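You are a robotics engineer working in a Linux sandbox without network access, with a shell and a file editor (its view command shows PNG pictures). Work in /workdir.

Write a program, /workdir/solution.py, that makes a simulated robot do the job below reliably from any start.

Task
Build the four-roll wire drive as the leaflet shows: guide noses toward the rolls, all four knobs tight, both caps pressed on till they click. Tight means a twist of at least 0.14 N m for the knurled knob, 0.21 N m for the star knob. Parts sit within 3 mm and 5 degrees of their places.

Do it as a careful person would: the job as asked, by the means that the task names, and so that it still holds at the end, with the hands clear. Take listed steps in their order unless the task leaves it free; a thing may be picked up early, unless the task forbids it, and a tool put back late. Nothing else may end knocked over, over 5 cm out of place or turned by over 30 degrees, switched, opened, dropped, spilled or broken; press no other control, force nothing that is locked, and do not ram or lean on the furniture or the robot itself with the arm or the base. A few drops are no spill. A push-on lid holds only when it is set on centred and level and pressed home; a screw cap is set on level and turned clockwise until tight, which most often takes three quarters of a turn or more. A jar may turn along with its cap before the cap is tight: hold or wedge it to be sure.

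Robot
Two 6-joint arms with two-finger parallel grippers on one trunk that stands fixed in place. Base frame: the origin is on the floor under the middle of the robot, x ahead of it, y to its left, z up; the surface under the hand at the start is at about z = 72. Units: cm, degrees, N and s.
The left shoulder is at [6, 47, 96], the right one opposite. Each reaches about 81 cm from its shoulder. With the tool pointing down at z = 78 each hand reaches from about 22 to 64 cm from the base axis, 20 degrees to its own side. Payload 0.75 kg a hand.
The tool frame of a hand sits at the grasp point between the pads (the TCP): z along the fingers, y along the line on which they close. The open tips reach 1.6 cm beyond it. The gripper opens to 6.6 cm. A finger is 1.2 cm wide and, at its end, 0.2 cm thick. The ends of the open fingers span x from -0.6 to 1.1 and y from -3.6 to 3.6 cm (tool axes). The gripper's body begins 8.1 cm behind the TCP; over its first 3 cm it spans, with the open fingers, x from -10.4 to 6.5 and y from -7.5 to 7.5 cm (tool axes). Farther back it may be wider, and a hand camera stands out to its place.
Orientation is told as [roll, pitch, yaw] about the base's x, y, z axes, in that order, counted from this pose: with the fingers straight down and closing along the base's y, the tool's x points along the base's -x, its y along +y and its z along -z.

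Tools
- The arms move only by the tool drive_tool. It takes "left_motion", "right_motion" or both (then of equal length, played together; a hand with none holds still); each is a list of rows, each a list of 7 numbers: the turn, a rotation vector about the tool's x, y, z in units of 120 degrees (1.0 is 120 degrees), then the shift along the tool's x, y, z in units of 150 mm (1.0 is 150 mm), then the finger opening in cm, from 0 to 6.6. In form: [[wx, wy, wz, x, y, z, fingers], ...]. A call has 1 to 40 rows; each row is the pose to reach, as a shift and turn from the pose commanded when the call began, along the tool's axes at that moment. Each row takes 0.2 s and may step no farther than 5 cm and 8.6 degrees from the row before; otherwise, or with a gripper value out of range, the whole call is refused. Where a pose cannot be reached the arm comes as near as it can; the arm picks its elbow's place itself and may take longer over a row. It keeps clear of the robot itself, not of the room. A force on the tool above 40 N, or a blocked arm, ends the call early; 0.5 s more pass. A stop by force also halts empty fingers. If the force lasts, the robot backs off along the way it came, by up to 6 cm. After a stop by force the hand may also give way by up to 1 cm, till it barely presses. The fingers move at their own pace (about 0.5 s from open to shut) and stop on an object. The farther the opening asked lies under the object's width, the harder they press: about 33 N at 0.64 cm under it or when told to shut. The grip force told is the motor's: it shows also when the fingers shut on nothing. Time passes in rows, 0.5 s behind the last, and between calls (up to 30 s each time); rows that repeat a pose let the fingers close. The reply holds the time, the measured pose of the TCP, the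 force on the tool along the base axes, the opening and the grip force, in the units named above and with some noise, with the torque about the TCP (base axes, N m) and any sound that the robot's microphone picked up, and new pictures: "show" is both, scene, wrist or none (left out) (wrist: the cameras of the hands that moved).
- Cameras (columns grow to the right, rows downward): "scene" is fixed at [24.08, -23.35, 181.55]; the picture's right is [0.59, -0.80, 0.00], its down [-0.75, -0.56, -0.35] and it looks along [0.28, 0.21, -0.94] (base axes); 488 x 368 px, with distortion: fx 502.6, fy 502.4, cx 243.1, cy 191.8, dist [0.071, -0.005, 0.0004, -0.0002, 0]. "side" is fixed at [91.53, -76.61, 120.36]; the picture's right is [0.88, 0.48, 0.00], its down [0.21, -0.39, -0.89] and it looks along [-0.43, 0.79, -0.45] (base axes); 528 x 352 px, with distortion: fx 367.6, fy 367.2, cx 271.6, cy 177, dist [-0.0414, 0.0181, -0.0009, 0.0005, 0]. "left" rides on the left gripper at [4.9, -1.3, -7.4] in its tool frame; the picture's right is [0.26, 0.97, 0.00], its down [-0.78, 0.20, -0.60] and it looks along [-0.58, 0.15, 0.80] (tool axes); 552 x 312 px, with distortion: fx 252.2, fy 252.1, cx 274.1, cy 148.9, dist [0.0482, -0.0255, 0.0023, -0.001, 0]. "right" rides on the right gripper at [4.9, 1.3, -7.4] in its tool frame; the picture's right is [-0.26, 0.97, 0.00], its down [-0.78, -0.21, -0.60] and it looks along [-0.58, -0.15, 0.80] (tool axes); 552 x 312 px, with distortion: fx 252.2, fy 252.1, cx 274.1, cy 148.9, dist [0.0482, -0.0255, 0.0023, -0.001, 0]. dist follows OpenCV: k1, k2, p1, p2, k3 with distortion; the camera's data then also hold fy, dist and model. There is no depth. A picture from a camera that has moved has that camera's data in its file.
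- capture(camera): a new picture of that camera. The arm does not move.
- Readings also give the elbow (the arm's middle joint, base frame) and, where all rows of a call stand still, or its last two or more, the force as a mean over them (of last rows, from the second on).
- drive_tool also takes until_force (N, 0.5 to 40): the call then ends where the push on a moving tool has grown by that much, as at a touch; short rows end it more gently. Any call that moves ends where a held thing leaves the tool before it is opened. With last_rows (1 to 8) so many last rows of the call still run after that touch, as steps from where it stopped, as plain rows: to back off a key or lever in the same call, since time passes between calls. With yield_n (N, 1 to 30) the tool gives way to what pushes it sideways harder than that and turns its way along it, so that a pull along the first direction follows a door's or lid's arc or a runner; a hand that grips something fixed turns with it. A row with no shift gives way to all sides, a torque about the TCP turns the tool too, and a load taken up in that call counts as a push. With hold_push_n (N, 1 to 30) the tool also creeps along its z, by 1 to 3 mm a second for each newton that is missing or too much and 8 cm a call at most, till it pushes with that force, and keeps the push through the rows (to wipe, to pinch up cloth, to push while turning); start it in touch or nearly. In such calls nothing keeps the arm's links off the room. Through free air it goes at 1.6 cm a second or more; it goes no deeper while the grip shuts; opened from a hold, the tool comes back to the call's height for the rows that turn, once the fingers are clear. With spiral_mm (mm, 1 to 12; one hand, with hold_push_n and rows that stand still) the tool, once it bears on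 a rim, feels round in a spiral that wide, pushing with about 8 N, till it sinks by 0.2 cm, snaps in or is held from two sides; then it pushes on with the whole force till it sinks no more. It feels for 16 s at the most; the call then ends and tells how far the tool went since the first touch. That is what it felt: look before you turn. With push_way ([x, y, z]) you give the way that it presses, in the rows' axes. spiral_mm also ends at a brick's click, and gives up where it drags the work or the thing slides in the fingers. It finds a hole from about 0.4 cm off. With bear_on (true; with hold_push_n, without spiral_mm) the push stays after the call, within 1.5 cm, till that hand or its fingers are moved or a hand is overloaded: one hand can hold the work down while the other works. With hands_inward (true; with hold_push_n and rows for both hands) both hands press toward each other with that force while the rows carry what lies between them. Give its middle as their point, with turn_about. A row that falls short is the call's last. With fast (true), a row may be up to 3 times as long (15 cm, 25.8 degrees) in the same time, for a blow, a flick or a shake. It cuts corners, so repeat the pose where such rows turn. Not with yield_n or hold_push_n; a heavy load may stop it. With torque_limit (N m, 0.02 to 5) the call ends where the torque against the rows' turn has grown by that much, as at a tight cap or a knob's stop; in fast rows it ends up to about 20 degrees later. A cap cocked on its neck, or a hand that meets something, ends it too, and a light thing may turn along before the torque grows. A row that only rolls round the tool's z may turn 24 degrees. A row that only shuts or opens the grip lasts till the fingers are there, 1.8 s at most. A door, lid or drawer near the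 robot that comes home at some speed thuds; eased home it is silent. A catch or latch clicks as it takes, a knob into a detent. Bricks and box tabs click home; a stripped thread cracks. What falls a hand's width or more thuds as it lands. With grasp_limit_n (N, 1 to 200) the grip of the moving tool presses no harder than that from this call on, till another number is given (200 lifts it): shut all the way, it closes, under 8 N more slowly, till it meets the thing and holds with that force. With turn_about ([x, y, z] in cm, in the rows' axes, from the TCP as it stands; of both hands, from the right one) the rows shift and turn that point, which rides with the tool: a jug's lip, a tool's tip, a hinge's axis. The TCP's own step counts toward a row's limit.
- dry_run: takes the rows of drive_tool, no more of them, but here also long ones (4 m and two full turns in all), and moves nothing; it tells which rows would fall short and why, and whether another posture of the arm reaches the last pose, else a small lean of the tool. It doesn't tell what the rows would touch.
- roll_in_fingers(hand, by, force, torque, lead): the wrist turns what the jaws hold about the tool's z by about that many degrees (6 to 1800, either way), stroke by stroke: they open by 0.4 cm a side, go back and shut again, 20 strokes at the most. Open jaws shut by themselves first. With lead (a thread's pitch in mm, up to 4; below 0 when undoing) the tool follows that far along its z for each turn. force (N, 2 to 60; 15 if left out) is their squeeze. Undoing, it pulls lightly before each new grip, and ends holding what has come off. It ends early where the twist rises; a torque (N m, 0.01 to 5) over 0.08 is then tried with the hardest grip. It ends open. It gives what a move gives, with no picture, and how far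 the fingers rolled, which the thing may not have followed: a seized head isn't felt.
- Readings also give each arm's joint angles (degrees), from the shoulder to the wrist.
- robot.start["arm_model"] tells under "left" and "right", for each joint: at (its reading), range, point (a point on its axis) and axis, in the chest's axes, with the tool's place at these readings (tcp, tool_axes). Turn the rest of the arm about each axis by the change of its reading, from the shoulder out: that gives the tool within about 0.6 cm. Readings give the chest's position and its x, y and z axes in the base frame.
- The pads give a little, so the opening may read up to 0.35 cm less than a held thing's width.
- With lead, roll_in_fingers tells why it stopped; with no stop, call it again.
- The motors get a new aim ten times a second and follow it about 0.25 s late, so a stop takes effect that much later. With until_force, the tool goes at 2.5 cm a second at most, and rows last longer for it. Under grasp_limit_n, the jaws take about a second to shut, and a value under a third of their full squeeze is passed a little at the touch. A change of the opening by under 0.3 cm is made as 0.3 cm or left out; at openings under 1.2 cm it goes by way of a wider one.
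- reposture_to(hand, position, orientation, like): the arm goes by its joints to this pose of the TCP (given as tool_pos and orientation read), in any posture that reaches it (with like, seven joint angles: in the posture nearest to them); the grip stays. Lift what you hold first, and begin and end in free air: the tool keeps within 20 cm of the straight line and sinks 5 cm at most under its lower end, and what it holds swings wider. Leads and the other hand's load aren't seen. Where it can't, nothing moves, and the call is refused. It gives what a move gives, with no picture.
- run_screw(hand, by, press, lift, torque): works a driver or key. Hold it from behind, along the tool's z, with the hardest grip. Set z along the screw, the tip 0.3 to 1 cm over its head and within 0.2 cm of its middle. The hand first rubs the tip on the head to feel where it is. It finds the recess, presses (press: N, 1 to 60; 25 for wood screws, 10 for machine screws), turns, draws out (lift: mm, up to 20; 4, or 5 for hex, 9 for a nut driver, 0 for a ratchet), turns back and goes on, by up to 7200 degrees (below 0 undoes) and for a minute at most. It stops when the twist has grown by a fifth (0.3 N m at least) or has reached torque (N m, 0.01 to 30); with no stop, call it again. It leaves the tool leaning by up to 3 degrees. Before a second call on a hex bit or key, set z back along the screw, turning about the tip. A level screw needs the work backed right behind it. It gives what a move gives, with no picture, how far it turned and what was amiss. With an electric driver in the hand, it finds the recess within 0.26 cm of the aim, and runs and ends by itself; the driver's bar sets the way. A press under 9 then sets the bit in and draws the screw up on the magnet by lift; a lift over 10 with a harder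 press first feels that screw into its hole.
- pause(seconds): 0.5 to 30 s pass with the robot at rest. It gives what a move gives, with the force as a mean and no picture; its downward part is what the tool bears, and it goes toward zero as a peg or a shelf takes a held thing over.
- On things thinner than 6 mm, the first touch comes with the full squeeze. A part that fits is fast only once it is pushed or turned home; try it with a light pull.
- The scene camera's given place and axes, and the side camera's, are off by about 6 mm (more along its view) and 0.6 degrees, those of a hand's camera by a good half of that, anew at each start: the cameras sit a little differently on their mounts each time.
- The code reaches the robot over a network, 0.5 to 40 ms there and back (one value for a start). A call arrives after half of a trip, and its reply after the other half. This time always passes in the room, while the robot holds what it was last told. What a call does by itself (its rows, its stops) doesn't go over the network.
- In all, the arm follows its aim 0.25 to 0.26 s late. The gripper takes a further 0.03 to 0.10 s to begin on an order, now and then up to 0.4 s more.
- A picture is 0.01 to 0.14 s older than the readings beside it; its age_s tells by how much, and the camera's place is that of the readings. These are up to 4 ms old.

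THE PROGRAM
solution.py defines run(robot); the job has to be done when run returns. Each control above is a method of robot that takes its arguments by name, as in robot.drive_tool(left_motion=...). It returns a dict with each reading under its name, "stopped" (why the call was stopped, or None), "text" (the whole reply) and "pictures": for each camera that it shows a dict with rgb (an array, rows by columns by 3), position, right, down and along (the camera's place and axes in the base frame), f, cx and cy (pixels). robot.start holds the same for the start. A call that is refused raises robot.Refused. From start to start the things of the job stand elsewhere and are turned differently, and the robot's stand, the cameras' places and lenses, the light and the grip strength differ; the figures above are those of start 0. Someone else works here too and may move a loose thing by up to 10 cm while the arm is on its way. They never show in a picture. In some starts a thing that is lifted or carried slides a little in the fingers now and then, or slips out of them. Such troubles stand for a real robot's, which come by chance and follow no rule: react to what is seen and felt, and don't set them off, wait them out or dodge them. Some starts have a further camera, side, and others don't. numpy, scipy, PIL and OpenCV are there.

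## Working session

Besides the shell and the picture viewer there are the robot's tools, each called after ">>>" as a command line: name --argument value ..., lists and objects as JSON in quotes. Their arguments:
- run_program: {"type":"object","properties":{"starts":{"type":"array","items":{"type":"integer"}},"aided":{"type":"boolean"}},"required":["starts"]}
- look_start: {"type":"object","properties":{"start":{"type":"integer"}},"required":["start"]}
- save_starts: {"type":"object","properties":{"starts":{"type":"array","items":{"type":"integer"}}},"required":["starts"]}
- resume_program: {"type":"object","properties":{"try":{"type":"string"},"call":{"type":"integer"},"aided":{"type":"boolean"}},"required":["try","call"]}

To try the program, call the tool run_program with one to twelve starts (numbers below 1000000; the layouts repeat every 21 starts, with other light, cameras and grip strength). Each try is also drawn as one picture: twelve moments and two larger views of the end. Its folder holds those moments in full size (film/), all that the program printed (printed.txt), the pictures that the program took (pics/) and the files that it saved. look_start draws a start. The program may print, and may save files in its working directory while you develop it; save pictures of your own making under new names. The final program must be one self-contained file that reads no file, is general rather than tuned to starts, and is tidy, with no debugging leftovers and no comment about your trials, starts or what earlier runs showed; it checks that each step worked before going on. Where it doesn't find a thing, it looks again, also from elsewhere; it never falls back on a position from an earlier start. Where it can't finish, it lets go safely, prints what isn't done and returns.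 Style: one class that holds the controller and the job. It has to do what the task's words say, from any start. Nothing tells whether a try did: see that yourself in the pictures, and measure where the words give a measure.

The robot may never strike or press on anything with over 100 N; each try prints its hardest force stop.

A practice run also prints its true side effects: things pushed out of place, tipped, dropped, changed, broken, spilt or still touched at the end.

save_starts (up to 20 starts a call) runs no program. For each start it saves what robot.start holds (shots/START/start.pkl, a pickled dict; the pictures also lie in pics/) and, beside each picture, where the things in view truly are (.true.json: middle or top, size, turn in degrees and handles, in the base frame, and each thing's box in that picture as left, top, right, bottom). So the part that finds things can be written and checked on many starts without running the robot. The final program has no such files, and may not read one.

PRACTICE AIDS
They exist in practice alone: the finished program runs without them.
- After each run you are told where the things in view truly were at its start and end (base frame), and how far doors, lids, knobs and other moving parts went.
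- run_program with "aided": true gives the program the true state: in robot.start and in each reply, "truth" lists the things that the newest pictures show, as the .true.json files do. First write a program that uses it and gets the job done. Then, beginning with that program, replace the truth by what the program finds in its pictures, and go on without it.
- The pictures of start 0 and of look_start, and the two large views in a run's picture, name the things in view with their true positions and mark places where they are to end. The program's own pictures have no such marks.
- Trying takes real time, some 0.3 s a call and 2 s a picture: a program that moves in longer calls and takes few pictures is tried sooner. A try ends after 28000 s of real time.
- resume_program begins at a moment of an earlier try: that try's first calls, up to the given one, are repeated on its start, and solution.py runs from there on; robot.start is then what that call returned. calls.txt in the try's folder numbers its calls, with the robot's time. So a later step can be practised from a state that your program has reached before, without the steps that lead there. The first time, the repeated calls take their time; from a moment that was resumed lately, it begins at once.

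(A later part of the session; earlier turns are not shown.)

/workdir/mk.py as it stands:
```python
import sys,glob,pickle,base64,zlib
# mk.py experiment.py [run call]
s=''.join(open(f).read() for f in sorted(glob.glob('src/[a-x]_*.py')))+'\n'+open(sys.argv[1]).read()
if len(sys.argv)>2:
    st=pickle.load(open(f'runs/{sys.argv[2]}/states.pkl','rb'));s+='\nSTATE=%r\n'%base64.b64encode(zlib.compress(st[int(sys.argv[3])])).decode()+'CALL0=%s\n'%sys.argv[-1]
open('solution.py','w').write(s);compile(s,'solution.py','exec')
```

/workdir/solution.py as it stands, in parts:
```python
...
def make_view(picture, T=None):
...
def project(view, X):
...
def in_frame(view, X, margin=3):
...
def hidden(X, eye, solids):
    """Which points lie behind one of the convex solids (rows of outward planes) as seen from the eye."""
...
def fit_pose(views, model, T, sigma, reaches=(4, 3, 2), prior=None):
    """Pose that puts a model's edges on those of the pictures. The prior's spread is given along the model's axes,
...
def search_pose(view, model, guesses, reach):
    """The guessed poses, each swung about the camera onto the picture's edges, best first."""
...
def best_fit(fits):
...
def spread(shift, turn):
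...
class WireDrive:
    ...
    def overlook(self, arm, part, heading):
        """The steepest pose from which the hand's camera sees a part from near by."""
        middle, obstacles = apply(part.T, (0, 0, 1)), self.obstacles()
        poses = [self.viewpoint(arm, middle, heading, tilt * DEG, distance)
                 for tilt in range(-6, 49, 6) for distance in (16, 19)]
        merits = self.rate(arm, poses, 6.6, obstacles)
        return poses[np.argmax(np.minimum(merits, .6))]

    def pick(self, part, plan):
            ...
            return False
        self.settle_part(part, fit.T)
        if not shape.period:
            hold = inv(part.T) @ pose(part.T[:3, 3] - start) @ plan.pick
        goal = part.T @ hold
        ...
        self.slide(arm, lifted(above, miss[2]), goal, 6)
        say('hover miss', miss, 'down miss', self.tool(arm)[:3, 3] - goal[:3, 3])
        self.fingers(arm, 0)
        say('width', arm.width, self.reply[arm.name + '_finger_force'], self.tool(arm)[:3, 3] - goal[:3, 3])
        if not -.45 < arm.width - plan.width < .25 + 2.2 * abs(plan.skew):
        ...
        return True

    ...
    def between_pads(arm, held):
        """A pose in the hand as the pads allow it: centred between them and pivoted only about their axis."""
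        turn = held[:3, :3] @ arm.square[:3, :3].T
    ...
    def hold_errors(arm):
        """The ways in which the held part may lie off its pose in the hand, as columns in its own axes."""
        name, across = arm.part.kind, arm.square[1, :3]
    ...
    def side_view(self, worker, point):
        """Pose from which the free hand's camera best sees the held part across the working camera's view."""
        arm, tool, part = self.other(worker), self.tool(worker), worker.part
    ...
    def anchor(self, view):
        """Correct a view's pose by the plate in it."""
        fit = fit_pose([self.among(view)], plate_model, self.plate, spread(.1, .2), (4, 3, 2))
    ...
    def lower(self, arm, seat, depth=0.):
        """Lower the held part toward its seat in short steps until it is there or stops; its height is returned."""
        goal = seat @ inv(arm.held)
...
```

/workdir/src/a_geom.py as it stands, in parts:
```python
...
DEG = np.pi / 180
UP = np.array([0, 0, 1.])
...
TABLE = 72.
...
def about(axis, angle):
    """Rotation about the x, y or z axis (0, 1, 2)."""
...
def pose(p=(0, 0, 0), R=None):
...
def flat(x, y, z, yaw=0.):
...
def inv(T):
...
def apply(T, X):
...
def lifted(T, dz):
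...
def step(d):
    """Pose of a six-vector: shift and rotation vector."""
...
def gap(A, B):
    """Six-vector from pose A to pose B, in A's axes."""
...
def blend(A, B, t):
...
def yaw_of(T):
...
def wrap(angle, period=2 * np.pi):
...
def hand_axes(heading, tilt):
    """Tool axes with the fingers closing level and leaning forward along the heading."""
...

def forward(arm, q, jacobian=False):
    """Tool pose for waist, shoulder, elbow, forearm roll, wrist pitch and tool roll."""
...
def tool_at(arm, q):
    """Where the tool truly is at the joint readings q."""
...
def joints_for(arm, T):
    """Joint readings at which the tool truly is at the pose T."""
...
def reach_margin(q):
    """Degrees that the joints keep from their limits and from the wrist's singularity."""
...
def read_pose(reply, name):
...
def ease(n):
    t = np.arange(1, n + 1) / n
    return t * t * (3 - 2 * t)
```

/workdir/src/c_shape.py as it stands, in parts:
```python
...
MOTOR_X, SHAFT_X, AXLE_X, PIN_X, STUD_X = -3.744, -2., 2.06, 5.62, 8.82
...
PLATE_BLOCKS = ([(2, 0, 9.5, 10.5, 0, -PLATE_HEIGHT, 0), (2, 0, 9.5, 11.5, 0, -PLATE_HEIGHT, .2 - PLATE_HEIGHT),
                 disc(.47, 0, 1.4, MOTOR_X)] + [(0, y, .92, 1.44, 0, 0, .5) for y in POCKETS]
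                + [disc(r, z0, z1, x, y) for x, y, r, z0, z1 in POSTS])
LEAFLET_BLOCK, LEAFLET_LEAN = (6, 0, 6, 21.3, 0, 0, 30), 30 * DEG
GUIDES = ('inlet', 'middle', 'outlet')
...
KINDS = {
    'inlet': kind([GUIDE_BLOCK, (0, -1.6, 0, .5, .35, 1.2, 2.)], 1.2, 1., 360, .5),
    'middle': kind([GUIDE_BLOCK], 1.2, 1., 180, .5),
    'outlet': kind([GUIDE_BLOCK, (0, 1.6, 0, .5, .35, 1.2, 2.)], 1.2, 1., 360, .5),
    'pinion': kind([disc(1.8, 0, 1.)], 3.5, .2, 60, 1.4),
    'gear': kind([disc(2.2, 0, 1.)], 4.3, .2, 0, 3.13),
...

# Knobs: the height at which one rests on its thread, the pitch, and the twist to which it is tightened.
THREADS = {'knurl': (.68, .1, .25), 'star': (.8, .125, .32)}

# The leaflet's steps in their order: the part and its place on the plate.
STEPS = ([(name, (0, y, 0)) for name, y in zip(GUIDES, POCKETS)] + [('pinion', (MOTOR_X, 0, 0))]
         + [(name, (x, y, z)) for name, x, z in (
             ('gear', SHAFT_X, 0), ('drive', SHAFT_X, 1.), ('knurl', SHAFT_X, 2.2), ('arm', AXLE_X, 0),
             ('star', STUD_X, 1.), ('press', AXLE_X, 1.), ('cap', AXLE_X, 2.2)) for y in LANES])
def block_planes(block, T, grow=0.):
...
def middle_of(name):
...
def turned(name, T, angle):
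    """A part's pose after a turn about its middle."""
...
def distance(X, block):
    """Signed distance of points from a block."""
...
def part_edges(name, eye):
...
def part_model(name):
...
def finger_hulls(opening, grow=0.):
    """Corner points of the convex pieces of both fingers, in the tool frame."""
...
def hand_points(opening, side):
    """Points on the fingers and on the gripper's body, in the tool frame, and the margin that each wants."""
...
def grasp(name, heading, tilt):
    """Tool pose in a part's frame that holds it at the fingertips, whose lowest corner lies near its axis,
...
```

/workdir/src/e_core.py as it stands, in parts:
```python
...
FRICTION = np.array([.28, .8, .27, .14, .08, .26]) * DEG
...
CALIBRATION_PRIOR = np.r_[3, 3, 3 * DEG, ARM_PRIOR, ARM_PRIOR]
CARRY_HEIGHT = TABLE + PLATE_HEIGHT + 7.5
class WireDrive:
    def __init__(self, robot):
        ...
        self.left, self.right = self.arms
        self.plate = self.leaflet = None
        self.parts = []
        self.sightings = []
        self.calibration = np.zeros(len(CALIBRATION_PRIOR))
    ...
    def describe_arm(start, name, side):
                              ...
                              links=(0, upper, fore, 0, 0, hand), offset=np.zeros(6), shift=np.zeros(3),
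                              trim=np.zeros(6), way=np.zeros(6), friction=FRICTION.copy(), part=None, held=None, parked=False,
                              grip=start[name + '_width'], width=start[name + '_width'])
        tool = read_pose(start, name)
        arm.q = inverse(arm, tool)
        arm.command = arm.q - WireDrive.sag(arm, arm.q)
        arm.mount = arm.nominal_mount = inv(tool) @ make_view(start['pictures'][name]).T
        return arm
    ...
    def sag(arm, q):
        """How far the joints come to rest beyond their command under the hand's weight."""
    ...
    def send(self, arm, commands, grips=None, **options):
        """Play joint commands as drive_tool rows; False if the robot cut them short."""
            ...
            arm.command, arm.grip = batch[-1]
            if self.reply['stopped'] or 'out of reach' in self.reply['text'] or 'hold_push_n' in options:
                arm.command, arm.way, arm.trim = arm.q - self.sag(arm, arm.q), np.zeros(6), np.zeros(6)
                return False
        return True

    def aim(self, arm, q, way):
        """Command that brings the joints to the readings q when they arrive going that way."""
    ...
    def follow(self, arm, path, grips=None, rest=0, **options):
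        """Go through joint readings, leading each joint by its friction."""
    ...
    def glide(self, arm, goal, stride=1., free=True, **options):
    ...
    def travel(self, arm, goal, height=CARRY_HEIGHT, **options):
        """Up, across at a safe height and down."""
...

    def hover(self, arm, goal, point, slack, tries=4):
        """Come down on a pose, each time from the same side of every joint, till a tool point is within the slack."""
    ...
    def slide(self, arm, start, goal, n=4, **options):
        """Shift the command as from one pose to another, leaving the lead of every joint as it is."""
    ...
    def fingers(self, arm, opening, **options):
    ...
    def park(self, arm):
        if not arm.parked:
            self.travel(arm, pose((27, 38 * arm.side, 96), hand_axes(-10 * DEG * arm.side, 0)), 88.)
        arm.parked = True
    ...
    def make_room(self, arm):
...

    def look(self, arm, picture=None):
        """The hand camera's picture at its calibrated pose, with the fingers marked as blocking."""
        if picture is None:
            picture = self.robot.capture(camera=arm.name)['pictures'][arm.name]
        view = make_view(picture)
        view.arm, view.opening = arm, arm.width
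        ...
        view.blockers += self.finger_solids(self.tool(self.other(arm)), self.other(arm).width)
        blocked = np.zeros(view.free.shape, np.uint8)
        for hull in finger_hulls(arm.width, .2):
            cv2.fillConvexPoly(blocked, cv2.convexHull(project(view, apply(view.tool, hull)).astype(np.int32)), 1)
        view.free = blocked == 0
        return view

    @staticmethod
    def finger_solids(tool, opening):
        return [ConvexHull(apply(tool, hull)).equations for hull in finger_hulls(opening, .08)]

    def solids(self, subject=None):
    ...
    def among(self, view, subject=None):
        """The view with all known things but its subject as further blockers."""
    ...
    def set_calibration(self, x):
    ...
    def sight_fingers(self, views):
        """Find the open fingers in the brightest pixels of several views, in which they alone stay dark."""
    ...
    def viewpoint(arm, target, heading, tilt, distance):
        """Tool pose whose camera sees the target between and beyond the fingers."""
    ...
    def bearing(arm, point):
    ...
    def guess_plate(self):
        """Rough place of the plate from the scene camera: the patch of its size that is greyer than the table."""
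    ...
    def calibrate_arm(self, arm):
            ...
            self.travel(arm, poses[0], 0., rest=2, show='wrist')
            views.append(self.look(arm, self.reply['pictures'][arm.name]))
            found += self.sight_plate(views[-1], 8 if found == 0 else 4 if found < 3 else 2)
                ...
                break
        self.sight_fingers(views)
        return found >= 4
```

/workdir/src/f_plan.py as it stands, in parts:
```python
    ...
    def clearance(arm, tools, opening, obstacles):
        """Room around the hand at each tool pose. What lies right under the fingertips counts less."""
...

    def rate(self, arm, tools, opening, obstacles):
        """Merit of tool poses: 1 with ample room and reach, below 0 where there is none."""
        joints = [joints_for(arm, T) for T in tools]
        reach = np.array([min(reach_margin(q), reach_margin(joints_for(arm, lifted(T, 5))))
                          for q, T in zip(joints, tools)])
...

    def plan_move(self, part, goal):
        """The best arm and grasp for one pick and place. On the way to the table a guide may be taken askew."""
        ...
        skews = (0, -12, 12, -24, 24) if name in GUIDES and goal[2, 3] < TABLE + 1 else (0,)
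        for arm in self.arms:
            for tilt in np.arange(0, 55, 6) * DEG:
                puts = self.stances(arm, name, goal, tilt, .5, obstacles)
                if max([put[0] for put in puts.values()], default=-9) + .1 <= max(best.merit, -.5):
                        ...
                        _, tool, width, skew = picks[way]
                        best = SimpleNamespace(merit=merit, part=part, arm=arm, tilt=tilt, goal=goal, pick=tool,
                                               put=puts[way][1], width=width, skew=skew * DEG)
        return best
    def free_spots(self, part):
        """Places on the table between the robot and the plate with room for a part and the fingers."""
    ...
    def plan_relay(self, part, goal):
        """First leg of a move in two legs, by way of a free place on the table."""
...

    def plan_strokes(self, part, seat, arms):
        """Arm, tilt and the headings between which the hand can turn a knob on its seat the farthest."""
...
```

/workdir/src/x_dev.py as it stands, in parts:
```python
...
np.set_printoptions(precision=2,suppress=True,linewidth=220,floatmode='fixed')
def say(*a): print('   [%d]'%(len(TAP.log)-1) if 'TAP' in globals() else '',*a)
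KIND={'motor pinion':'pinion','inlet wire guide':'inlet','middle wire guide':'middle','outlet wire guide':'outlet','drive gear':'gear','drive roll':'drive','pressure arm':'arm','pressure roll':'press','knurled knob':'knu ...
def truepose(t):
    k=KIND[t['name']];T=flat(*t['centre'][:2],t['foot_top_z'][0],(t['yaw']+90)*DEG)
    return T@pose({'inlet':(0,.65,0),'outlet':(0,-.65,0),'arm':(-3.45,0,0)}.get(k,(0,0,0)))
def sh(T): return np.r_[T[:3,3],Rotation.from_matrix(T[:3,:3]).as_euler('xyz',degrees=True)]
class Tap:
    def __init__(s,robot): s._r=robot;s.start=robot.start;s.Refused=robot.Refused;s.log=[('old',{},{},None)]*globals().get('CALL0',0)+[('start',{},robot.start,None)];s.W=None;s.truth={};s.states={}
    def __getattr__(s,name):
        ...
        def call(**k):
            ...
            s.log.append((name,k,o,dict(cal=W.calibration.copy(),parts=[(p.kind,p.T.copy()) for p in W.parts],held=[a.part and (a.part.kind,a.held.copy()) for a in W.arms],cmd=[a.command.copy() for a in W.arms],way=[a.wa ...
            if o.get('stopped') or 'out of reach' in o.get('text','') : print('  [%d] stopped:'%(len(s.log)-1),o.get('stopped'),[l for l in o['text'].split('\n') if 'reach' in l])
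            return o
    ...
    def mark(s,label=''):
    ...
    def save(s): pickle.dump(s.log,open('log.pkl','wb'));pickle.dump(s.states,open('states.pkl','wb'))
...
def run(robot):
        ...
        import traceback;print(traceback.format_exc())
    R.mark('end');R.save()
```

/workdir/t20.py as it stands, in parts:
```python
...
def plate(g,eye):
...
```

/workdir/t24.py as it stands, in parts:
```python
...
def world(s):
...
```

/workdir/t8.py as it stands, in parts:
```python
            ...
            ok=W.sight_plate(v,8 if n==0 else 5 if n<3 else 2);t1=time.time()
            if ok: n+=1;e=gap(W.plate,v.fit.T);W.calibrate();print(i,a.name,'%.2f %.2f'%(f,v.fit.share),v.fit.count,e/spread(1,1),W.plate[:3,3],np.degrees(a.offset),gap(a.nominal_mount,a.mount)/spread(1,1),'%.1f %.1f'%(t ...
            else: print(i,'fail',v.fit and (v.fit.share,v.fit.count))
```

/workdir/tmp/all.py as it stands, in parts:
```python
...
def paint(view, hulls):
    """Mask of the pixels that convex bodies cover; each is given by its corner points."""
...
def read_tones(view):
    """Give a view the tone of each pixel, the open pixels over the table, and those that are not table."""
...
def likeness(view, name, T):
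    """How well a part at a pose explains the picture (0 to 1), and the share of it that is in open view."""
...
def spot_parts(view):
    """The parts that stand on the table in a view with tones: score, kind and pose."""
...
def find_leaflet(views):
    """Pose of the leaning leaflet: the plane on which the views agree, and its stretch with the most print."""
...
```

```bash
cd /workdir; python - <<'E'
def sub(f,a,b,n=1):
    s=open(f).read(); assert a in s,(f,a); open(f,'w').write(s.replace(a,b,n))
f='src/e_core.py'
sub(f,'''        self.plate = self.leaflet = None
        self.parts = []
''','''        self.plate = self.plate_guess = self.leaflet = None
        self.parts = []
        self.last_places = []
''')
sub(f,'''                              trim=np.zeros(6), way=np.zeros(6), friction=FRICTION.copy(), part=None, held=None, parked=False,
                              grip=start[name + '_width'], width=start[name + '_width'])
        tool = read_pose(start, name)
''','''                              trim=np.zeros(6), way=np.zeros(6), friction=FRICTION.copy(), part=None, held=None,
                              parked=False, grip=start[name + '_width'], width=start[name + '_width'])
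        tool, view = read_pose(start, name), make_view(start['pictures'][name])
        arm.lens = {key: getattr(view, key) for key in ('focal', 'centre', 'dist', 'size')}
''')
sub(f,"inv(tool) @ make_view(start['pictures'][name]).T","inv(tool) @ view.T")
sub(f,'''            if self.reply['stopped'] or 'out of reach' in self.reply['text'] or 'hold_push_n' in options:
                arm.command, arm.way, arm.trim = arm.q - self.sag(arm, arm.q), np.zeros(6), np.zeros(6)
                return False
        return True
''','''            cut = self.reply['stopped'] or 'out of reach' in self.reply['text'] or 'hold_push_n' in options
            if cut:
                arm.command, arm.way, arm.trim = arm.q - self.sag(arm, arm.q), np.zeros(6), np.zeros(6)
            if arm.part and arm.width < .4:
                part, arm.part = arm.part, None
                self.forget(part)
                raise RuntimeError('it slipped out of the fingers')
            if cut:
                return False
        return True
''')
sub(f,'''    def hover(self''','''    def reach(self, arm, goal, **options):
        """Go straight to a pose where the way is clear, else over the top; a blocked hand rises and tries again."""
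        way = [blend(self.tool(arm), goal, t) for t in np.linspace(.1, .9, 9)]
        if (arm.part is None and np.linalg.norm(gap(way[0], way[-1])[:3]) < 12
                and self.clearance(arm, way, 6.6, self.obstacles()).min() > .3):
            done = self.glide(arm, goal, 2., **options)
        else:
            done = self.travel(arm, goal, **options)
        if not done and not self.travel(arm, goal, CARRY_HEIGHT + 4, **options):
            raise RuntimeError('the hand was stopped on its way')

    def hover(self''')
sub(f,'''    def look(self, arm, picture=None):
        """The hand camera's picture at its calibrated pose, with the fingers marked as blocking."""
        if picture is None:
''','''    def look(self, arm, picture=None):
        """The hand camera's picture at its calibrated pose, with the fingers marked as blocking."""
        picture = picture or (self.reply.get('pictures') or {}).get(arm.name)
        if picture is None:
''')
sub(f,'''        blocked = np.zeros(view.free.shape, np.uint8)
        for hull in finger_hulls(arm.width, .2):
            cv2.fillConvexPoly(blocked, cv2.convexHull(project(view, apply(view.tool, hull)).astype(np.int32)), 1)
        view.free = blocked == 0
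''','''        view.free = ~paint(view, [apply(view.tool, hull) for hull in finger_hulls(arm.width, .2)])
''')
sub(f,'''    def finger_solids(tool, opening):
        return [ConvexHull(apply(tool, hull)).equations for hull in finger_hulls(opening, .08)]
''','''    def finger_solids(tool, opening, grow=.08):
        return [ConvexHull(apply(tool, hull)).equations for hull in finger_hulls(opening, grow)]

    def fixtures(self, grow=0.):
        """The plate's body and the leaflet as convex solids."""
        solids = [block_planes(block, self.plate, grow) for block in PLATE_BLOCKS[:2]]
        return solids if self.leaflet is None else solids + [block_planes(LEAFLET_BLOCK, self.leaflet, grow + .5)]
''')
sub(f,'''            views.append(self.look(arm, self.reply['pictures'][arm.name]))''','''            views.append(self.look(arm))''')
sub(f,'''        self.sight_fingers(views)
        return found >= 4''','''        self.sight_fingers(views)
        return views if found >= 4 else []

    def set_up(self):
        """Find the plate, calibrate both arms on it and find the leaflet."""
        for _ in range(2):
            for arm in self.arms:
                self.park(arm)
            self.plate_guess, self.sightings, views = self.guess_plate(), [], []
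            self.set_calibration(np.zeros(len(CALIBRATION_PRIOR)))
            for arm in self.arms:
                self.make_room(arm)
                views.append(self.calibrate_arm(arm))
            if all(views):
                views = sum(views, [])
                for view in views:
                    view.T = tool_at(view.arm, view.q) @ view.arm.mount
                self.leaflet = find_leaflet(views)
                return True
        return False''')
sub(f,'''            self.travel(arm, pose((27, 38 * arm.side, 96), hand_axes(-10 * DEG * arm.side, 0)), 88.)''','''            self.travel(arm, pose((27, 38 * arm.side, 96), hand_axes(-10 * DEG * arm.side, 0)), 88.)''')
f='src/f_plan.py'
sub(f,'''    def rate(self, arm, tools, opening, obstacles):''','''    def rate(self, arm, tools, opening, obstacles, lift=5.):''')
sub(f,"lifted(T, 5))))","lifted(T, lift))))")
sub(f,'''    def plan_move(self, part, goal):''','''    def plan_move(self, part, goal, arms=None):''')
sub(f,'''        for arm in self.arms:
            for tilt in np.arange(0, 55, 6) * DEG:
                puts''','''        for arm in arms or self.arms:
            for tilt in np.arange(0, 55, 6) * DEG:
                puts''')
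sub(f,'''                        best = SimpleNamespace(merit=merit, part=part, arm=arm, tilt=tilt, goal=goal, pick=tool,
                                               put=puts[way][1], width=width, skew=skew * DEG)''','''                        best = SimpleNamespace(merit=merit, part=part, arm=arm, goal=goal, pick=tool, width=width,
                                               skew=skew * DEG)''')
s=open(f).read();i=s.index('    def plan_strokes')
s=s[:i]+'''    def plan_leg(self, name, goal):
        """The next pick and place that brings a part of this kind to the goal, or nearer to it."""
        loose = [part for part in self.parts if part.kind == name and not part.placed]
        plan = max((self.plan_move(part, goal) for part in loose), key=lambda p: p.merit)
        if plan.merit < .3:
            relay = max((self.plan_relay(part, goal) for part in loose), key=lambda p: p.merit)
            if relay.merit > plan.merit + .15:
                plan = relay
        if plan.merit < -.3:
            raise RuntimeError('no hand can get at it')
        return plan

    def best_seat(self, arm, goals):
        """Among the goals and their like by symmetry, the one that the hand best reaches with its part."""
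        period = KINDS[arm.part.kind].period or 10 * DEG
        seats = [goal @ flat(0, 0, 0, turn) for goal in goals for turn in np.arange(0, 2 * np.pi - .01, period)]
        merits = self.rate(arm, [seat @ inv(arm.held) for seat in seats], arm.width + .5, self.obstacles(arm.part))
        say('seat merit %.2f' % merits.max())
        return seats[merits.argmax()] if merits.max() > -.45 else None

    def plan_strokes(self, part):
        """Arm, tilt and the headings between which the hand can turn a knob on its seat the farthest."""
        obstacles, axis, best = self.obstacles(part), pose(part.T[:3, 3]), SimpleNamespace(worth=-9)
        for arm in self.arms:
            headings = self.bearing(arm, axis[:3, 3]) + np.arange(-90, 91, 4) * DEG
            for tilt in np.arange(0, 55, 6) * DEG:
                tools = [axis @ grasp(part.kind, heading, tilt)[0] for heading in headings]
                good = np.r_[0, self.rate(arm, tools, KINDS[part.kind].width + 1, obstacles, 1.) > .1, 0]
                for first, last in np.flatnonzero(np.diff(good)).reshape(-1, 2):
                    middle, half = (headings[first] + headings[last - 1]) / 2, min((last - 1 - first) * 2, 55) * DEG
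                    if half - .15 * tilt > best.worth:
                        best = SimpleNamespace(worth=half - .15 * tilt, arm=arm, tilt=tilt, middle=middle, half=half)
        return best
'''
open(f,'w').write(s)
E
cat > src/g_job.py <<'E'

    # ------------------------------------------------------------ finding the parts

    def forget(self, part):
        self.parts = [other for other in self.parts if other is not part]
        self.last_places.append(part.T[:2, 3])

    def survey_poses(self, cells):
        """Poses high over the table, each with its arm and the cells that its camera would see."""
        fixtures = self.fixtures(1.)
        for arm in self.arms:
            for x, y, tilt, turn in np.ndindex(4, 6, 2, 2):
                target = np.array([36 + 10 * x, (9 * y - 4) * arm.side, TABLE])
                T = self.viewpoint(arm, target, self.bearing(arm, target) * (.3 + .5 * turn), -14 * tilt * DEG, 30)
                if reach_margin(joints_for(arm, T)) > 6:
                    view = SimpleNamespace(T=T @ arm.mount, **arm.lens)
                    eye = view.T[:3, 3]
                    steep = np.linalg.norm(cells - eye, axis=1) < 1.55 * (eye[2] - TABLE)
                    blocked = hidden(cells, eye, fixtures + self.finger_solids(T, 6.6, .6))
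                    yield arm, T, in_frame(view, cells, 22) & steep & ~blocked

    def take_stock(self, clues):
        """Add the missing parts from the clues, those with the most support first."""
        middles = np.array([apply(T, middle_of(name)) for _, name, T in clues]).reshape(-1, 3)
        alike = (cdist(middles, middles) < 1.5) & np.equal.outer(*[[clue[1] for clue in clues]] * 2)
        scores = np.array([clue[0] for clue in clues])
        support = alike @ scores + scores
        for i in np.argsort(-support):
            _, name, T = clues[i]
            room = min(distance(apply(frame, middles[i] + .3 * UP), block)
                       for frame, blocks in self.obstacles() for block in blocks)
            wanted = sum(kind == name for kind, _ in STEPS) - sum(part.kind == name for part in self.parts)
            if support[i] > .15 and wanted and room > .7:
                self.parts.append(SimpleNamespace(kind=name, T=T, placed=False, support=support[i]))

    def survey(self):
        """Look over the table, always where least has been seen, until every part is accounted for."""
        cells = np.array([(x, y, TABLE + 1) for x in range(28, 79, 2) for y in range(-52, 53, 2)])
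        need = np.exp(-(np.abs((cells[:, :2] - (52, 0)) / (24, 46)) ** 4).sum(1))
        for place in self.last_places:
            need += 20 * np.exp(-(np.linalg.norm(cells[:, :2] - place, axis=1) / 10) ** 2)
        poses, known, clues, arm = list(self.survey_poses(cells)), self.parts, [], self.right
        for _ in range(24):
            arm, T, seen = poses.pop(np.argmax([need[seen].sum() * (1 + .5 * (its is arm)) for its, _, seen in poses]))
            self.make_room(arm)
            self.travel(arm, T, 88., grips=6.6, rest=1, show='wrist')
            view, self.parts = self.look(arm), list(known)
            view.blockers += self.fixtures()
            read_tones(view)
            clues += spot_parts(view)
            need[seen] *= .2
            self.take_stock(clues)
            fresh = [part.support for part in self.parts[len(known):]]
            say('survey', arm.name, T[:3, 3], len(self.parts), np.array(fresh))
            if len(self.parts) == len(STEPS) and min(fresh) > .35:
                break
        self.last_places = []

    def find_part(self, part, views, reach, turns=(0,)):
        """Fit a part near where it is thought to stand, searching in the last of the views."""
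        views, model = [self.among(view, part) for view in views], part_model(part.kind)
        guesses = [turned(part.kind, part.T, turn * DEG) for turn in turns]
        fits = []
        for T in search_pose(views[-1], model, guesses, reach)[:3]:
            prior = flat(*T[:2, 3], part.T[2, 3], yaw_of(T))
            fits.append(fit_pose(views, model, T, spread((1, 1, .2), (.4, .4, 8)), (5, 3, 2), prior))
        return best_fit(fits)

    def overlook(self, arm, part, heading):
        """The steepest pose from which the hand's camera sees a part from near by."""
        middle, obstacles = apply(part.T, (0, 0, 1)), self.obstacles()
        poses = [self.viewpoint(arm, middle, heading, tilt * DEG, distance)
                 for tilt in range(-6, 49, 6) for distance in (16, 19)]
        merits = self.rate(arm, poses, 6.6, obstacles)
        return poses[np.argmax(np.minimum(merits, .6))]

    def inspect(self, plan):
        """Look at the plan's part from near by; the view is returned if it is there."""
        arm, part = plan.arm, plan.part
        self.make_room(arm)
        self.reach(arm, self.overlook(arm, part, heading_of(plan.pick)), grips=6.6, show='wrist')
        view, period = self.look(arm), KINDS[part.kind].period
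        turns = range(-30, 31, 6) if period or part.kind == 'star' else (0,)
        fit = best_fit([self.find_part(part, [view], 40, np.add(turns, half)) for half in (0, 180)[:1 + (period > 4)]])
        like = 1.
        if part.T[2, 3] < TABLE + 1:
            toned = self.among(view, part)
            toned.blockers += self.fixtures()
            read_tones(toned)
            like = likeness(toned, part.kind, fit.T)[0]
        say('first', round(fit.share, 2), fit.count, round(like, 2), sh(inv(part.T) @ fit.T))
        if fit.share < .5 or like < .03:
            self.forget(part)
            raise RuntimeError('it is not where it was seen')
        self.settle_part(part, fit.T)
        return view

    @staticmethod
    def settle_part(part, T):
        part.T = flat(*T[:3, 3], yaw_of(T))

    # ------------------------------------------------------------ picking up

    def pick(self, plan, first):
        arm, part, shape = plan.arm, plan.part, KINDS[plan.part.kind]
        planned, opening = part.T, plan.width + 1.4 + 2.2 * abs(plan.skew)
        self.reach(arm, lifted(plan.pick, shape.height - shape.low + .6), grips=opening, show='wrist')
        fit = fit_pose([self.among(view, part) for view in (first, self.look(arm))], part_model(part.kind), part.T,
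                       spread((1, 1, .3), (.4, .4, 8)), (6, 4, 3, 2))
        say('second', round(fit.share, 2), fit.count, sh(inv(part.T) @ fit.T))
        if fit.share < .45:
            raise RuntimeError('it is not seen between the fingers')
        self.settle_part(part, fit.T)
        goal = (part.T @ inv(planned) if shape.period else pose(part.T[:3, 3] - planned[:3, 3])) @ plan.pick
        hold = inv(goal) @ part.T
        above = lifted(goal, shape.height - shape.low + .4)
        miss = self.hover(arm, above, hold[:3, 3], .12, 3)
        self.slide(arm, lifted(above, miss[2]), goal, 6)
        say('down miss', self.tool(arm)[:3, 3] - goal[:3, 3])
        if self.tool(arm)[2, 3] > goal[2, 3] + .45:
            raise RuntimeError('the fingers did not get down beside it')
        self.fingers(arm, 0)
        say('width', arm.width, self.reply[arm.name + '_finger_force'], self.tool(arm)[:3, 3] - goal[:3, 3])
        if not -.45 < arm.width - plan.width < .25 + 2.2 * abs(plan.skew):
            self.fingers(arm, opening)
            raise RuntimeError('the grip has the wrong width')
        arm.part, arm.square = part, hold @ flat(0, 0, 0, plan.skew)
        arm.held = self.between_pads(arm, inv(self.tool(arm)) @ part.T)

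    def fetch(self, name, goal):
        """Take a part of this kind in a grip that suits the goal, by way of the table if need be."""
        for _ in range(6):
            if len(self.parts) < len(STEPS):
                self.survey()
            if not any(part.kind == name and not part.placed for part in self.parts):
                raise RuntimeError('it is nowhere to be seen')
            rough = self.plan_leg(name, goal)
            self.stage = 'pick ' + name
            view = self.inspect(rough)
            plan = self.plan_move(rough.part, rough.goal, [rough.arm])
            say('plan', name, rough.arm.name, 'relay' * (rough.goal is not goal), '%.2f %.2f' % (rough.merit, plan.merit))
            if plan.merit > min(rough.merit - .2, .3):
                self.pick(plan, view)
                if plan.goal is goal:
                    return plan.arm
                self.stage = 'relay ' + name
                self.put_down(plan.arm, [plan.goal])
        raise RuntimeError('no grip suits its place')

    @staticmethod
    def between_pads(arm, held):
        """A pose in the hand as the pads allow it: centred between them and pivoted only about their axis."""
        turn = held[:3, :3] @ arm.square[:3, :3].T
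        return pose((held[0, 3], arm.square[1, 3], held[2, 3]),
                    about(1, np.arctan2(turn[0, 2] - turn[2, 0], turn[0, 0] + turn[2, 2])) @ arm.square[:3, :3])

    @staticmethod
    def hold_errors(arm):
        """The ways in which the held part may lie off its pose in the hand, as columns in its own axes."""
        name, across = arm.part.kind, arm.held[1, :3] * (1, 1, 0)
        axes, pad = np.c_[np.cross(across, UP), across, UP], UP * (KINDS[name].low + .4)
        ways = np.block([[axes, np.cross(pad, axes.T).T], [0 * axes, axes]])
        return ways * spread((.25, .04, .25), (.6, 3, .5 if name in GUIDES else 4))

    # ------------------------------------------------------------ lining up

    def side_view(self, worker):
        """Pose from which the free hand's camera best sees the held part across the working camera's view."""
        arm, tool, part = self.other(worker), self.tool(worker), worker.part
        point = part.T[:3, 3]
        own = (tool @ worker.mount)[:2, 3] - point[:2]
        busy = np.vstack([apply(lifted(tool, dz), hand_points(worker.width, worker.side)[0]) for dz in (0, -3)])
        solids = self.finger_solids(tool, worker.width) + self.solids(part)
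        poses = [self.viewpoint(arm, point, self.bearing(arm, point) + turn * DEG, tilt * DEG, distance)
                 for turn in range(-45, 46, 15) for tilt in (32, 42) for distance in (20, 23, 26, 30)]
        best = None, 0
        for T, merit in zip(poses, self.rate(arm, poses, 6.6, self.obstacles())):
            if merit > .4 and cdist(apply(T, hand_points(6.6, arm.side)[0]), busy).min() > 3.5:
                eye = (T @ arm.mount)[:3, 3]
                way = eye - point
                across = abs(own[0] * way[1] - own[1] * way[0]) / np.linalg.norm(own) / np.linalg.norm(way)
                E, own_solids = part_edges(part.kind, apply(inv(part.T), eye))
                E = E[~hidden(E[:, :3], apply(inv(part.T), eye), own_solids)]
                worth = across * (~hidden(apply(part.T, E[:, :3]), eye, solids)).sum() ** .5 / np.linalg.norm(way)
                if worth > best[1]:
                    best = T, worth
        return best[0]

    def anchor(self, view):
        """Correct a view's pose by the plate in it."""
        fit = fit_pose([self.among(view)], plate_model, self.plate, spread(.1, .2), (4, 3, 2))
        say('plate', view.arm.name, round(fit.share, 2), fit.count, sh(inv(self.plate) @ fit.T))
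        if fit.share > .6:
            view.T = self.plate @ inv(fit.T) @ view.T
        return view

    def both_views(self, arm):
        """Pictures of the free hand's camera, brought to the side if it can be, and of the working hand's."""
        other = self.other(arm)
        side = self.side_view(arm) if other.parked and arm.part else None
        if side is not None:
            self.travel(other, side, grips=6.6, rest=1, show='wrist')
        return [self.anchor(self.look(one)) for one in (other, arm) if not one.parked]

    def measure_hold(self, arm, views):
        """See how the part lies in the hand, searching wider if it has slid."""
        part, errors, model = arm.part, self.hold_errors(arm), part_model(arm.part.kind)
        hand, tool = views[-1].T @ inv(arm.mount), views[-1].tool
        guess, prior = hand @ arm.held, hand @ self.between_pads(arm, arm.held)
        views = [self.among(view, part) for view in views]
        fit = fit_pose(views, model, guess, errors, (7, 5, 3, 2), prior)
        say('hold', round(fit.share, 2), fit.count, sh(inv(guess) @ fit.T), sh(inv(tool) @ fit.T)[:3])
        if fit.share < .7:
            starts = [prior @ step(errors @ (x, 0, z, 0, pivot, 0))
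                      for x in (-1.6, 0, 1.6) for z in (-1.6, 0, 1.6) for pivot in (-5, 0, 5)]
            wide = best_fit([fit_pose(views, model, T, errors, (7, 5, 3, 2)) for T in starts])
            say('wide', round(wide.share, 2), wide.count, sh(inv(guess) @ wide.T))
            fit = wide if wide.share > fit.share + .06 else fit
        if fit.share > .5:
            arm.held, part.T = inv(tool) @ fit.T, fit.T
        return fit.share > .5

    def on_axle(self, seat, name, views):
        """The seat of a part that goes on a pressure arm's axle, moved to where that axle is seen."""
        base = min((part for part in self.parts if part.kind == name), key=lambda p: np.linalg.norm(gap(seat, p.T)[:3]))
        fit = fit_pose([self.among(view, base) for view in views], part_model(name), base.T,
                       spread((.1, .15, .03), (.2, .2, 2)), (4, 3, 2))
        say('base', round(fit.share, 2), fit.count, sh(inv(base.T) @ fit.T))
        if fit.share > .6:
            base.T = flat(*fit.T[:2, 3], base.T[2, 3], yaw_of(fit.T))
        return pose(np.r_[base.T[:2, 3] - seat[:2, 3], 0]) @ seat

    # ------------------------------------------------------------ setting down

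    def push_down(self, arm, force, **options):
        way = forward(arm, arm.command)[:3, :3].T @ -UP
        self.send(arm, [arm.command] * 2, hold_push_n=force, push_way=way.tolist(), **options)

    def lower(self, arm, seat, depth=0.):
        """Lower the held part toward its seat in short steps until it is there or stops; its height is returned."""
        goal = seat @ inv(arm.held)
        while True:
            before = arm.part.T[2, 3] - seat[2, 3]
            after = max(before - .5, depth - .3)
            self.slide(arm, lifted(goal, before), lifted(goal, after), 3)
            height = arm.part.T[2, 3] - seat[2, 3]
            say('  h %.2f' % after, sh(inv(seat) @ arm.part.T), self.reply[arm.name + '_force'])
            if height < depth + .1 or before - height < .15:
                return height

    def let_go(self, arm, T):
        """Take the load off the arm, open a little and rise, leaving the part at the pose T."""
        part, arm.part, arm.way, arm.trim = arm.part, None, np.zeros(6), np.zeros(6)
        part.T = T
        self.send(arm, [self.aim(arm, arm.q, 0)] * 4, [0, 0] + [arm.width + .85] * 2)
        self.glide(arm, lifted(self.tool(arm), KINDS[part.kind].height + 1.5))

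    def put_down(self, arm, goals):
        """Set the held part on the table, at the best of the goals or else at any free place."""
        seat = self.best_seat(arm, goals) if goals else None
        if seat is None:
            spots = self.free_spots(arm.part)
            spots = spots[np.argsort(np.linalg.norm(spots[:, :2] - (38, 4 * arm.side), axis=1))[:40:4]]
            seat = self.best_seat(arm, [flat(*spot, turn * DEG) for spot in spots
                                        for turn in range(0, round(KINDS[arm.part.kind].period / DEG) or 1, 20)])
        if seat is None:
            seat = flat(*spots[0], yaw_of(arm.part.T))
        self.make_room(arm)
        self.reach(arm, lifted(seat @ inv(arm.held), 1.2))
        self.lower(arm, seat, -.5)
        self.let_go(arm, flat(*arm.part.T[:2, 3], TABLE, yaw_of(arm.part.T)))

    def feel_in(self, arm, seat, depth):
        """Come down over the seat and sink to the depth, feeling round for the hole wherever the part bears."""
        name = arm.part.kind
        point = apply(arm.held, (STUD_X - AXLE_X if name == 'arm' else 0, 0, 0))
        self.hover(arm, lifted(seat @ inv(arm.held), KINDS[name].entry + .35), point, .07)
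        for _ in range(3):
            height = self.lower(arm, seat, depth)
            if height < depth + .17:
                return True
            self.push_down(arm, 6, spiral_mm=3)
            say('  spiral', sh(inv(seat) @ arm.part.T), extra(self))
            if arm.part.T[2, 3] - seat[2, 3] > height - .15:
                break
        return False

    def insert(self, arm, goal):
        """Bring the held part onto its seat until both cameras see it there; the seat is returned."""
        part, name, seat = arm.part, arm.part.kind, self.best_seat(arm, [goal])
        depth = THREADS[name][0] if name in THREADS else .4 if name == 'cap' else 0.
        for _ in range(5):
            if seat is None:
                break
            self.stage = 'over ' + name
            self.reach_over(arm, lifted(seat @ inv(arm.held), KINDS[name].entry + 1.))
            views = self.both_views(arm)
            if not self.measure_hold(arm, views):
                break
            if name in ('press', 'cap'):
                seat = self.on_axle(seat, 'arm' if name == 'press' else 'press', views)
            if self.rate(arm, [seat @ inv(arm.held)], arm.width + .5, self.obstacles(part))[0] < -.45:
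                seat = self.best_seat(arm, [goal])
                self.make_room(arm)
                continue
            self.stage = 'insert ' + name
            self.feel_in(arm, seat, depth)
            self.measure_hold(arm, self.both_views(arm))
            off = gap(seat, part.T)
            say('seated?', sh(inv(seat) @ part.T), truth_near(self, seat))
            if np.hypot(*off[:2]) < .3 and off[2] < depth + .2 and self.secure(arm, seat):
                return seat
        raise RuntimeError('it did not go onto its place')

    def reach_over(self, arm, goal):
        """Bring the hand to a pose over the seat: straight up if it is there already."""
        tool = self.tool(arm)
        if np.linalg.norm(tool[:2, 3] - goal[:2, 3]) < 1 and np.linalg.norm(gap(tool, goal)[3:]) < 8 * DEG:
            self.glide(arm, lifted(tool, goal[2, 3] - tool[2, 3]))
            self.glide(arm, goal)
        else:
            self.reach(arm, goal)

    def secure(self, arm, seat):
        """Before the fingers open: a cap has to click, a knob to take on its thread."""
        if arm.part.kind == 'cap':
            for force in (14, 20, 26, 30):
                self.push_down(arm, force)
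                say('push', force, sh(inv(seat) @ arm.part.T), extra(self))
                if any(word in self.reply['text'] for word in ('snap', 'click')):
                    return True
            return False
        return arm.part.kind not in THREADS or self.start_thread(arm, seat)

    # ------------------------------------------------------------ the knobs

    def start_thread(self, arm, seat):
        """Give the held knob a first turn and try it with a light pull."""
        axis, tool, arm.trim = pose(seat[:3, 3]), self.tool(arm), np.zeros(6)

        def at(angle, dz):
            return axis @ flat(0, 0, dz, angle * DEG) @ inv(axis) @ tool

        angles = np.arange(-20, 21, 4)
        merits = self.rate(arm, [at(a, 0) for a in angles], arm.width, self.obstacles(arm.part), 1.)
        first, *_, last = angles[(merits > min(merits[5] - .2, 0)) | (np.abs(angles) < 5)]
        turn = [at(a, -.3) for a in np.r_[last * ease(4), last + (first - last) * ease(8)]]
        self.follow(arm, [joints_for(arm, T) for T in turn])
        before = arm.part.T[2, 3]
        self.follow(arm, [joints_for(arm, at(first, dz)) for dz in (.2, .4, .6, .6)])
        rise = arm.part.T[2, 3] - before
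        self.follow(arm, [joints_for(arm, at(first, dz)) for dz in (.3, 0, -.1)])
        say('thread', first, last, 'rise %.2f' % rise)
        return rise < .3

    def twist(self, arm, axis):
        """Torque on the hand about an upright axis, in N m."""
        lever = (self.tool(arm)[:3, 3] - axis) / 100
        return self.reply[arm.name + '_torque'][2] + np.cross(lever, self.reply[arm.name + '_force'])[2]

    def tighten(self, part):
        """Run a knob down its thread stroke by stroke, the last part under a torque limit, until it turns no more."""
        plan, (rest, pitch, limit) = self.plan_strokes(part), THREADS[part.kind]
        arm, axis, opening = plan.arm, part.T[:3, 3], KINDS[part.kind].width + 1.
        say('strokes', arm.name, plan.tilt / DEG, plan.middle / DEG, plan.half / DEG)

        def at(x):
            hold = grasp(part.kind, plan.middle + x * plan.half, plan.tilt)[0]
            return pose(axis + UP * max(rest - part.turns * pitch, .1)) @ hold

        def sweep(a, b):
            return [joints_for(arm, at(x)) for x in a + (b - a) * glide_in(int(abs(b - a) * plan.half / (6 * DEG)) + 2)]

        def position():
            return wrap(heading_of(self.tool(arm)) - plan.middle) / plan.half

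        self.make_room(arm)
        self.reach(arm, lifted(at(0), KINDS[part.kind].height + .3), grips=opening)
        miss = self.hover(arm, lifted(at(0), KINDS[part.kind].height), np.zeros(3), .15, 2)
        self.slide(arm, lifted(at(0), KINDS[part.kind].height + miss[2]), at(0))
        arm.trim, careful, stops = np.zeros(6), False, 0
        while stops < 2:
            if part.turns > 12:
                raise RuntimeError('it turns without getting tight')
            back, forth = sweep(position(), 1), sweep(1, -1)
            path = [arm.q] + back + back[-1:] * 2
            grips = [opening] * (len(path) - 1) + [0]
            careful = careful or part.turns + plan.half / np.pi > QUICK_TURNS
            if careful:
                self.follow(arm, path, grips)
                start, done = position(), self.follow(arm, forth, torque_limit=limit)
            else:
                start, done = 1, self.follow(arm, path + forth, grips + [0] * len(forth))
            angle = (start - position()) * plan.half
            part.turns += angle / (2 * np.pi)
            say('stroke', careful, done, 'turns %.2f %.0f' % (part.turns, angle / DEG), 'twist %.2f' % self.twist(arm, axis),
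                self.reply[arm.name + '_force'], arm.width, truth_near(self, part.T), extra(self))
            if arm.width < KINDS[part.kind].width - .6:
                raise RuntimeError('the fingers missed it')
            stops = 0 if done or not careful else 1 if angle > 15 * DEG else stops + 1
            careful = careful or not done or self.twist(arm, axis) > limit
        self.follow(arm, [arm.q] + sweep(position(), 0), opening)
        self.glide(arm, lifted(self.tool(arm), KINDS[part.kind].height + 1.5))

    # ------------------------------------------------------------ the job

    def confirm(self, arm, part, height):
        """Look at a part that has been let go on its seat."""
        seat, part.T = part.T, lifted(part.T, height)
        fit = self.find_part(part, self.both_views(arm)[::-1], 10, range(0, 60, 10) if part.kind == 'star' else (0,))
        say('confirm', round(fit.share, 2), fit.count, sh(inv(part.T) @ fit.T), truth_near(self, seat))
        part.T = seat

    def mount(self, name, slot):
        """One step of the leaflet, begun anew after any setback."""
        goal, part = self.plate @ pose(slot), None
        for _ in range(8):
            try:
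                if part is None:
                    arm = self.fetch(name, goal)
                    held, seat = arm.part, self.insert(arm, goal)
                    self.stage = 'release ' + name
                    self.let_go(arm, seat)
                    self.confirm(arm, held, THREADS.get(name, [0])[0])
                    part, held.placed, held.turns = held, True, 0.
                if name in THREADS:
                    self.stage = 'tighten ' + name
                    self.tighten(part)
                return True
            except (RuntimeError, self.robot.Refused) as setback:
                print(f'{NAMES[name]}: {setback}')
                say('SETBACK', name, setback)
                self.stage = 'recover ' + name
                self.empty_hands()
        return False

    def empty_hands(self):
        """Put down what a hand still holds, and lift the fingers clear."""
        for arm in self.arms:
            try:
                if arm.part:
                    self.make_room(arm)
                    self.put_down(arm, [])
                elif not arm.parked:
                    self.fingers(arm, max(arm.grip, arm.width + .8))
                    self.glide(arm, lifted(self.tool(arm), np.clip(CARRY_HEIGHT - self.tool(arm)[2, 3], 0, 5)))
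            except (RuntimeError, self.robot.Refused) as setback:
                print(f'{arm.name} hand: {setback}')

    def build(self):
        steps = list(STEPS)
        if self.set_up():
            while steps and self.mount(*steps[0]):
                say('DONE', steps[0][0], self.reply['time'])
                steps.pop(0)
        for arm in self.arms:
            self.park(arm)
        if steps:
            print('Not done:', ', '.join(NAMES[name] for name, _ in steps))
        else:
            print('The wire drive is built.')
E
python - <<'E'
def sub(f,a,b,n=1):
    s=open(f).read(); assert a in s,(f,a); open(f,'w').write(s.replace(a,b,n))
sub('/workdir/src/a_geom.py','''def forward(arm''','''def heading_of(tool):
    return np.arctan2(-tool[0, 1], tool[1, 1])


def forward(arm''')
sub('/workdir/src/a_geom.py','''    return t * t * (3 - 2 * t)
''','''    return t * t * (3 - 2 * t)


def glide_in(n):
    """Even steps from 0 to 1, with the first and the last at half their length."""
    return np.minimum((np.arange(n) + .5) / (n - 1), 1)
''')
sub('/workdir/src/c_shape.py','''# Knobs:''','''NAMES = {'inlet': 'inlet guide', 'middle': 'middle guide', 'outlet': 'outlet guide', 'pinion': 'motor pinion',
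         'gear': 'drive gear', 'drive': 'drive roll', 'knurl': 'knurled knob', 'arm': 'pressure arm',
         'star': 'star knob', 'press': 'pressure roll', 'cap': 'axle cap'}

# Knobs:''')
sub('/workdir/src/c_shape.py''',''''star': (.8, .125, .32)}
''',''''star': (.8, .125, .32)}
QUICK_TURNS = 5.2
''')
s=open('/workdir/src/x_dev.py').read()
s=s.replace("def say(*a): print('   [%d]'%(len(TAP.log)-1) if 'TAP' in globals() else '',*a)","""def say(*a):
    if 'TAP' in globals():
        with open('say.txt','a') as f: print('[%d %.0fs]'%(len(TAP.log)-1,TAP.W.reply['time']),*a,file=f)
    else: print(*a)
def extra(W): return [l for l in W.reply['text'].split('\\n') if not l.startswith(('left_','right_','time','chest','truth')) and 'joints allow' not in l]
def truth_near(W,T): return [(t['name'][:7],t['centre'],t['yaw'],t['tilt']) for t in W.reply.get('truth',[]) if np.hypot(*(t['centre'][:2]-T[:2,3]))<4.5 and abs(t['foot_top_z'][0]-T[2,3]-.4)<.9]""")
s=s.replace("print('  [%d] stopped:'%(len(s.log)-1),o.get('stopped'),","say('STOPPED',o.get('stopped'),")
s=s.replace("""            if o.get('stopped') or""","""            if 'heard' in o.get('text',''): say('HEARD',[l for l in o['text'].split('\\n') if 'heard' in l])
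            if o.get('stopped') or""")
s=s.replace("    R.mark('end');R.save()","    R.mark('end');R.save()\ndef experiment(R,W): W.build()")
open('/workdir/src/x_dev.py','w').write(s)
E
cd /workdir; : > full.py; cat > exp4.py <<'E'
def experiment(R,W):
    print(W.set_up());W.stage='survey';W.survey()
    T0=W.plate@inv(flat(54,5.5 if W.plate[1,3]>0 else -4.5,77.42))
    for t in R.start['truth']:
        k=KIND[t['name']];T=T0@truepose(t);ps=[p for p in W.parts if p.kind==k]
        if not ps: print('MISSING',k);continue
        p=min(ps,key=lambda p:np.linalg.norm(p.T[:2,3]-T[:2,3]));e=np.linalg.norm(p.T[:2,3]-T[:2,3]);a=wrap(yaw_of(p.T)-yaw_of(T),KINDS[k].period)/DEG if KINDS[k].period>2 else 0
        if e>.6 or abs(a)>5: print('OFF',k,e,a)
    print(len(W.parts))
E
python mk.py exp4.py; python -m pyflakes solution.py | head; cat > t48.py <<'E'
from t24 import *
for s in (1,3):
    W=world(s);W.parts=[];W.leaflet=flat(67,0,72)@pose(R=about(1,30*DEG))
    for name,slot in STEPS:
        p=SimpleNamespace(kind=name,T=W.plate@pose(slot),placed=True);W.parts.append(p)
        if name in THREADS:
            t=time.time();m=W.plan_strokes(p);print(s,name,slot,m.arm.name,m.tilt/DEG,m.middle/DEG,m.half/DEG,time.time()-t)
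    cells = np.array([(x, y, TABLE + 1) for x in range(28, 79, 2) for y in range(-52, 53, 2)])
    need = np.exp(-(np.abs((cells[:, :2] - (52, 0)) / (24, 46)) ** 4).sum(1));t=time.time();poses=list(W.survey_poses(cells));print(len(poses),time.time()-t);arm=W.right
    for k in range(12):
        arm, T, seen = poses.pop(np.argmax([need[seen].sum() * (1 + .5 * (its is arm)) for its, _, seen in poses]));print(arm.name,T[:3,3],heading_of(T)/DEG,need[seen].sum(),need.sum());need[seen]*=.2
E
python t48.py
```

```text
1 knurl (-2.0, 3.6, 2.2) right 29.999999999999996 45.05599542311261 54.0 0.1501140594482422
1 knurl (-2.0, -3.6, 2.2) right 6.0 40.212340543700414 55.0 0.16457033157348633
1 star (8.82, 3.6, 1.0) right 48.0 41.04751445925489 16.0 0.0955049991607666
1 star (8.82, -3.6, 1.0) right 42.0 34.38938105779403 38.0 0.10643863677978516
128 0.21431303024291992
right [ 40.73 -23.86  92.57] 9.28596691740044 143.19677540064836 849.9957030749674
left [40.79 15.09 92.63] -11.859345963656546 157.9624734649662 735.4382827544488
left [40.71 32.57 92.63] -6.170580649912783 94.0605658240309 609.0683039824759
left [29.16  3.50 90.73] -47.63149122358615 72.67686524052324 533.8198513232512
left [30.84 15.32 92.63] -14.320485437292628 55.69437798699948 475.6783591308326
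right [ 30.71 -32.74  92.57] 7.964931079634564 60.79627209042586 431.12285674123297
right [ 50.69 -41.51  92.57] 5.465181327205531 36.32119165969954 382.4858390688923
right [ 30.83 -15.32  92.57] 14.31530029877175 34.48131353216094 353.4288857411326
left [50.70 32.47 92.63] -5.012926992683279 32.48458114489966 325.84383491540393
left [32.14  8.67 92.63] -43.575018734670635 19.01199373533094 299.85616999948417
left [40.71 41.63 92.63] -6.83581907517344 15.50888548659307 284.6465750112194
left [30.78 24.07 92.63] -11.601435553291186 11.35273592631801 272.2394666219449
3 knurl (-2.0, 3.6, 2.2) left 6.0 -39.491668600080104 55.0 0.1670534610748291
3 knurl (-2.0, -3.6, 2.2) left 29.999999999999996 -44.44020615665409 55.0 0.15177440643310547
3 star (8.82, 3.6, 1.0) left 42.0 -33.70868289453668 42.0 0.10167813301086426
3 star (8.82, -3.6, 1.0) left 48.0 -44.445158259595296 16.0 0.08470034599304199
128 0.20392370223999023
right [ 31.45 -25.73  92.56] 30.935301227904123 158.1075031755613 849.9957030749674
left [40.72 23.86 92.64] -9.291023124407959 144.32194812077338 723.5097005345184
left [32.13  8.69 92.64] -43.57708507496006 85.03188056648975 608.0521420378997
right [ 40.72 -32.57  92.56] 6.168226648234066 94.3582755624358 540.0266375847079
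right [30.90 -6.49 92.56] 16.341406903110023 48.75672736605644 464.5400171347593
left [40.69 41.64 92.64] -6.826293948838547 57.49786630034079 425.53463524191415
left [30.82 15.32 92.64] -14.320745554479885 40.93315471570374 379.53634220164156
right [ 41.18 -25.23  92.56] 24.77606166508789 36.5572048044424 346.78981842907854
right [ 50.71 -41.51  92.56] 5.4753034066640565 25.471791476339995 317.5440545855246
left [50.67 32.47 92.64] -5.010719612673948 24.019972167959818 297.1666214044526
left [30.76 24.08 92.64] -11.600737960464047 13.364071081595363 277.9506436700848
left [29.14  3.52 90.74] -47.634241779710734 11.468467503677156 267.2593868048085
python3.13: No module named pyflakes
```

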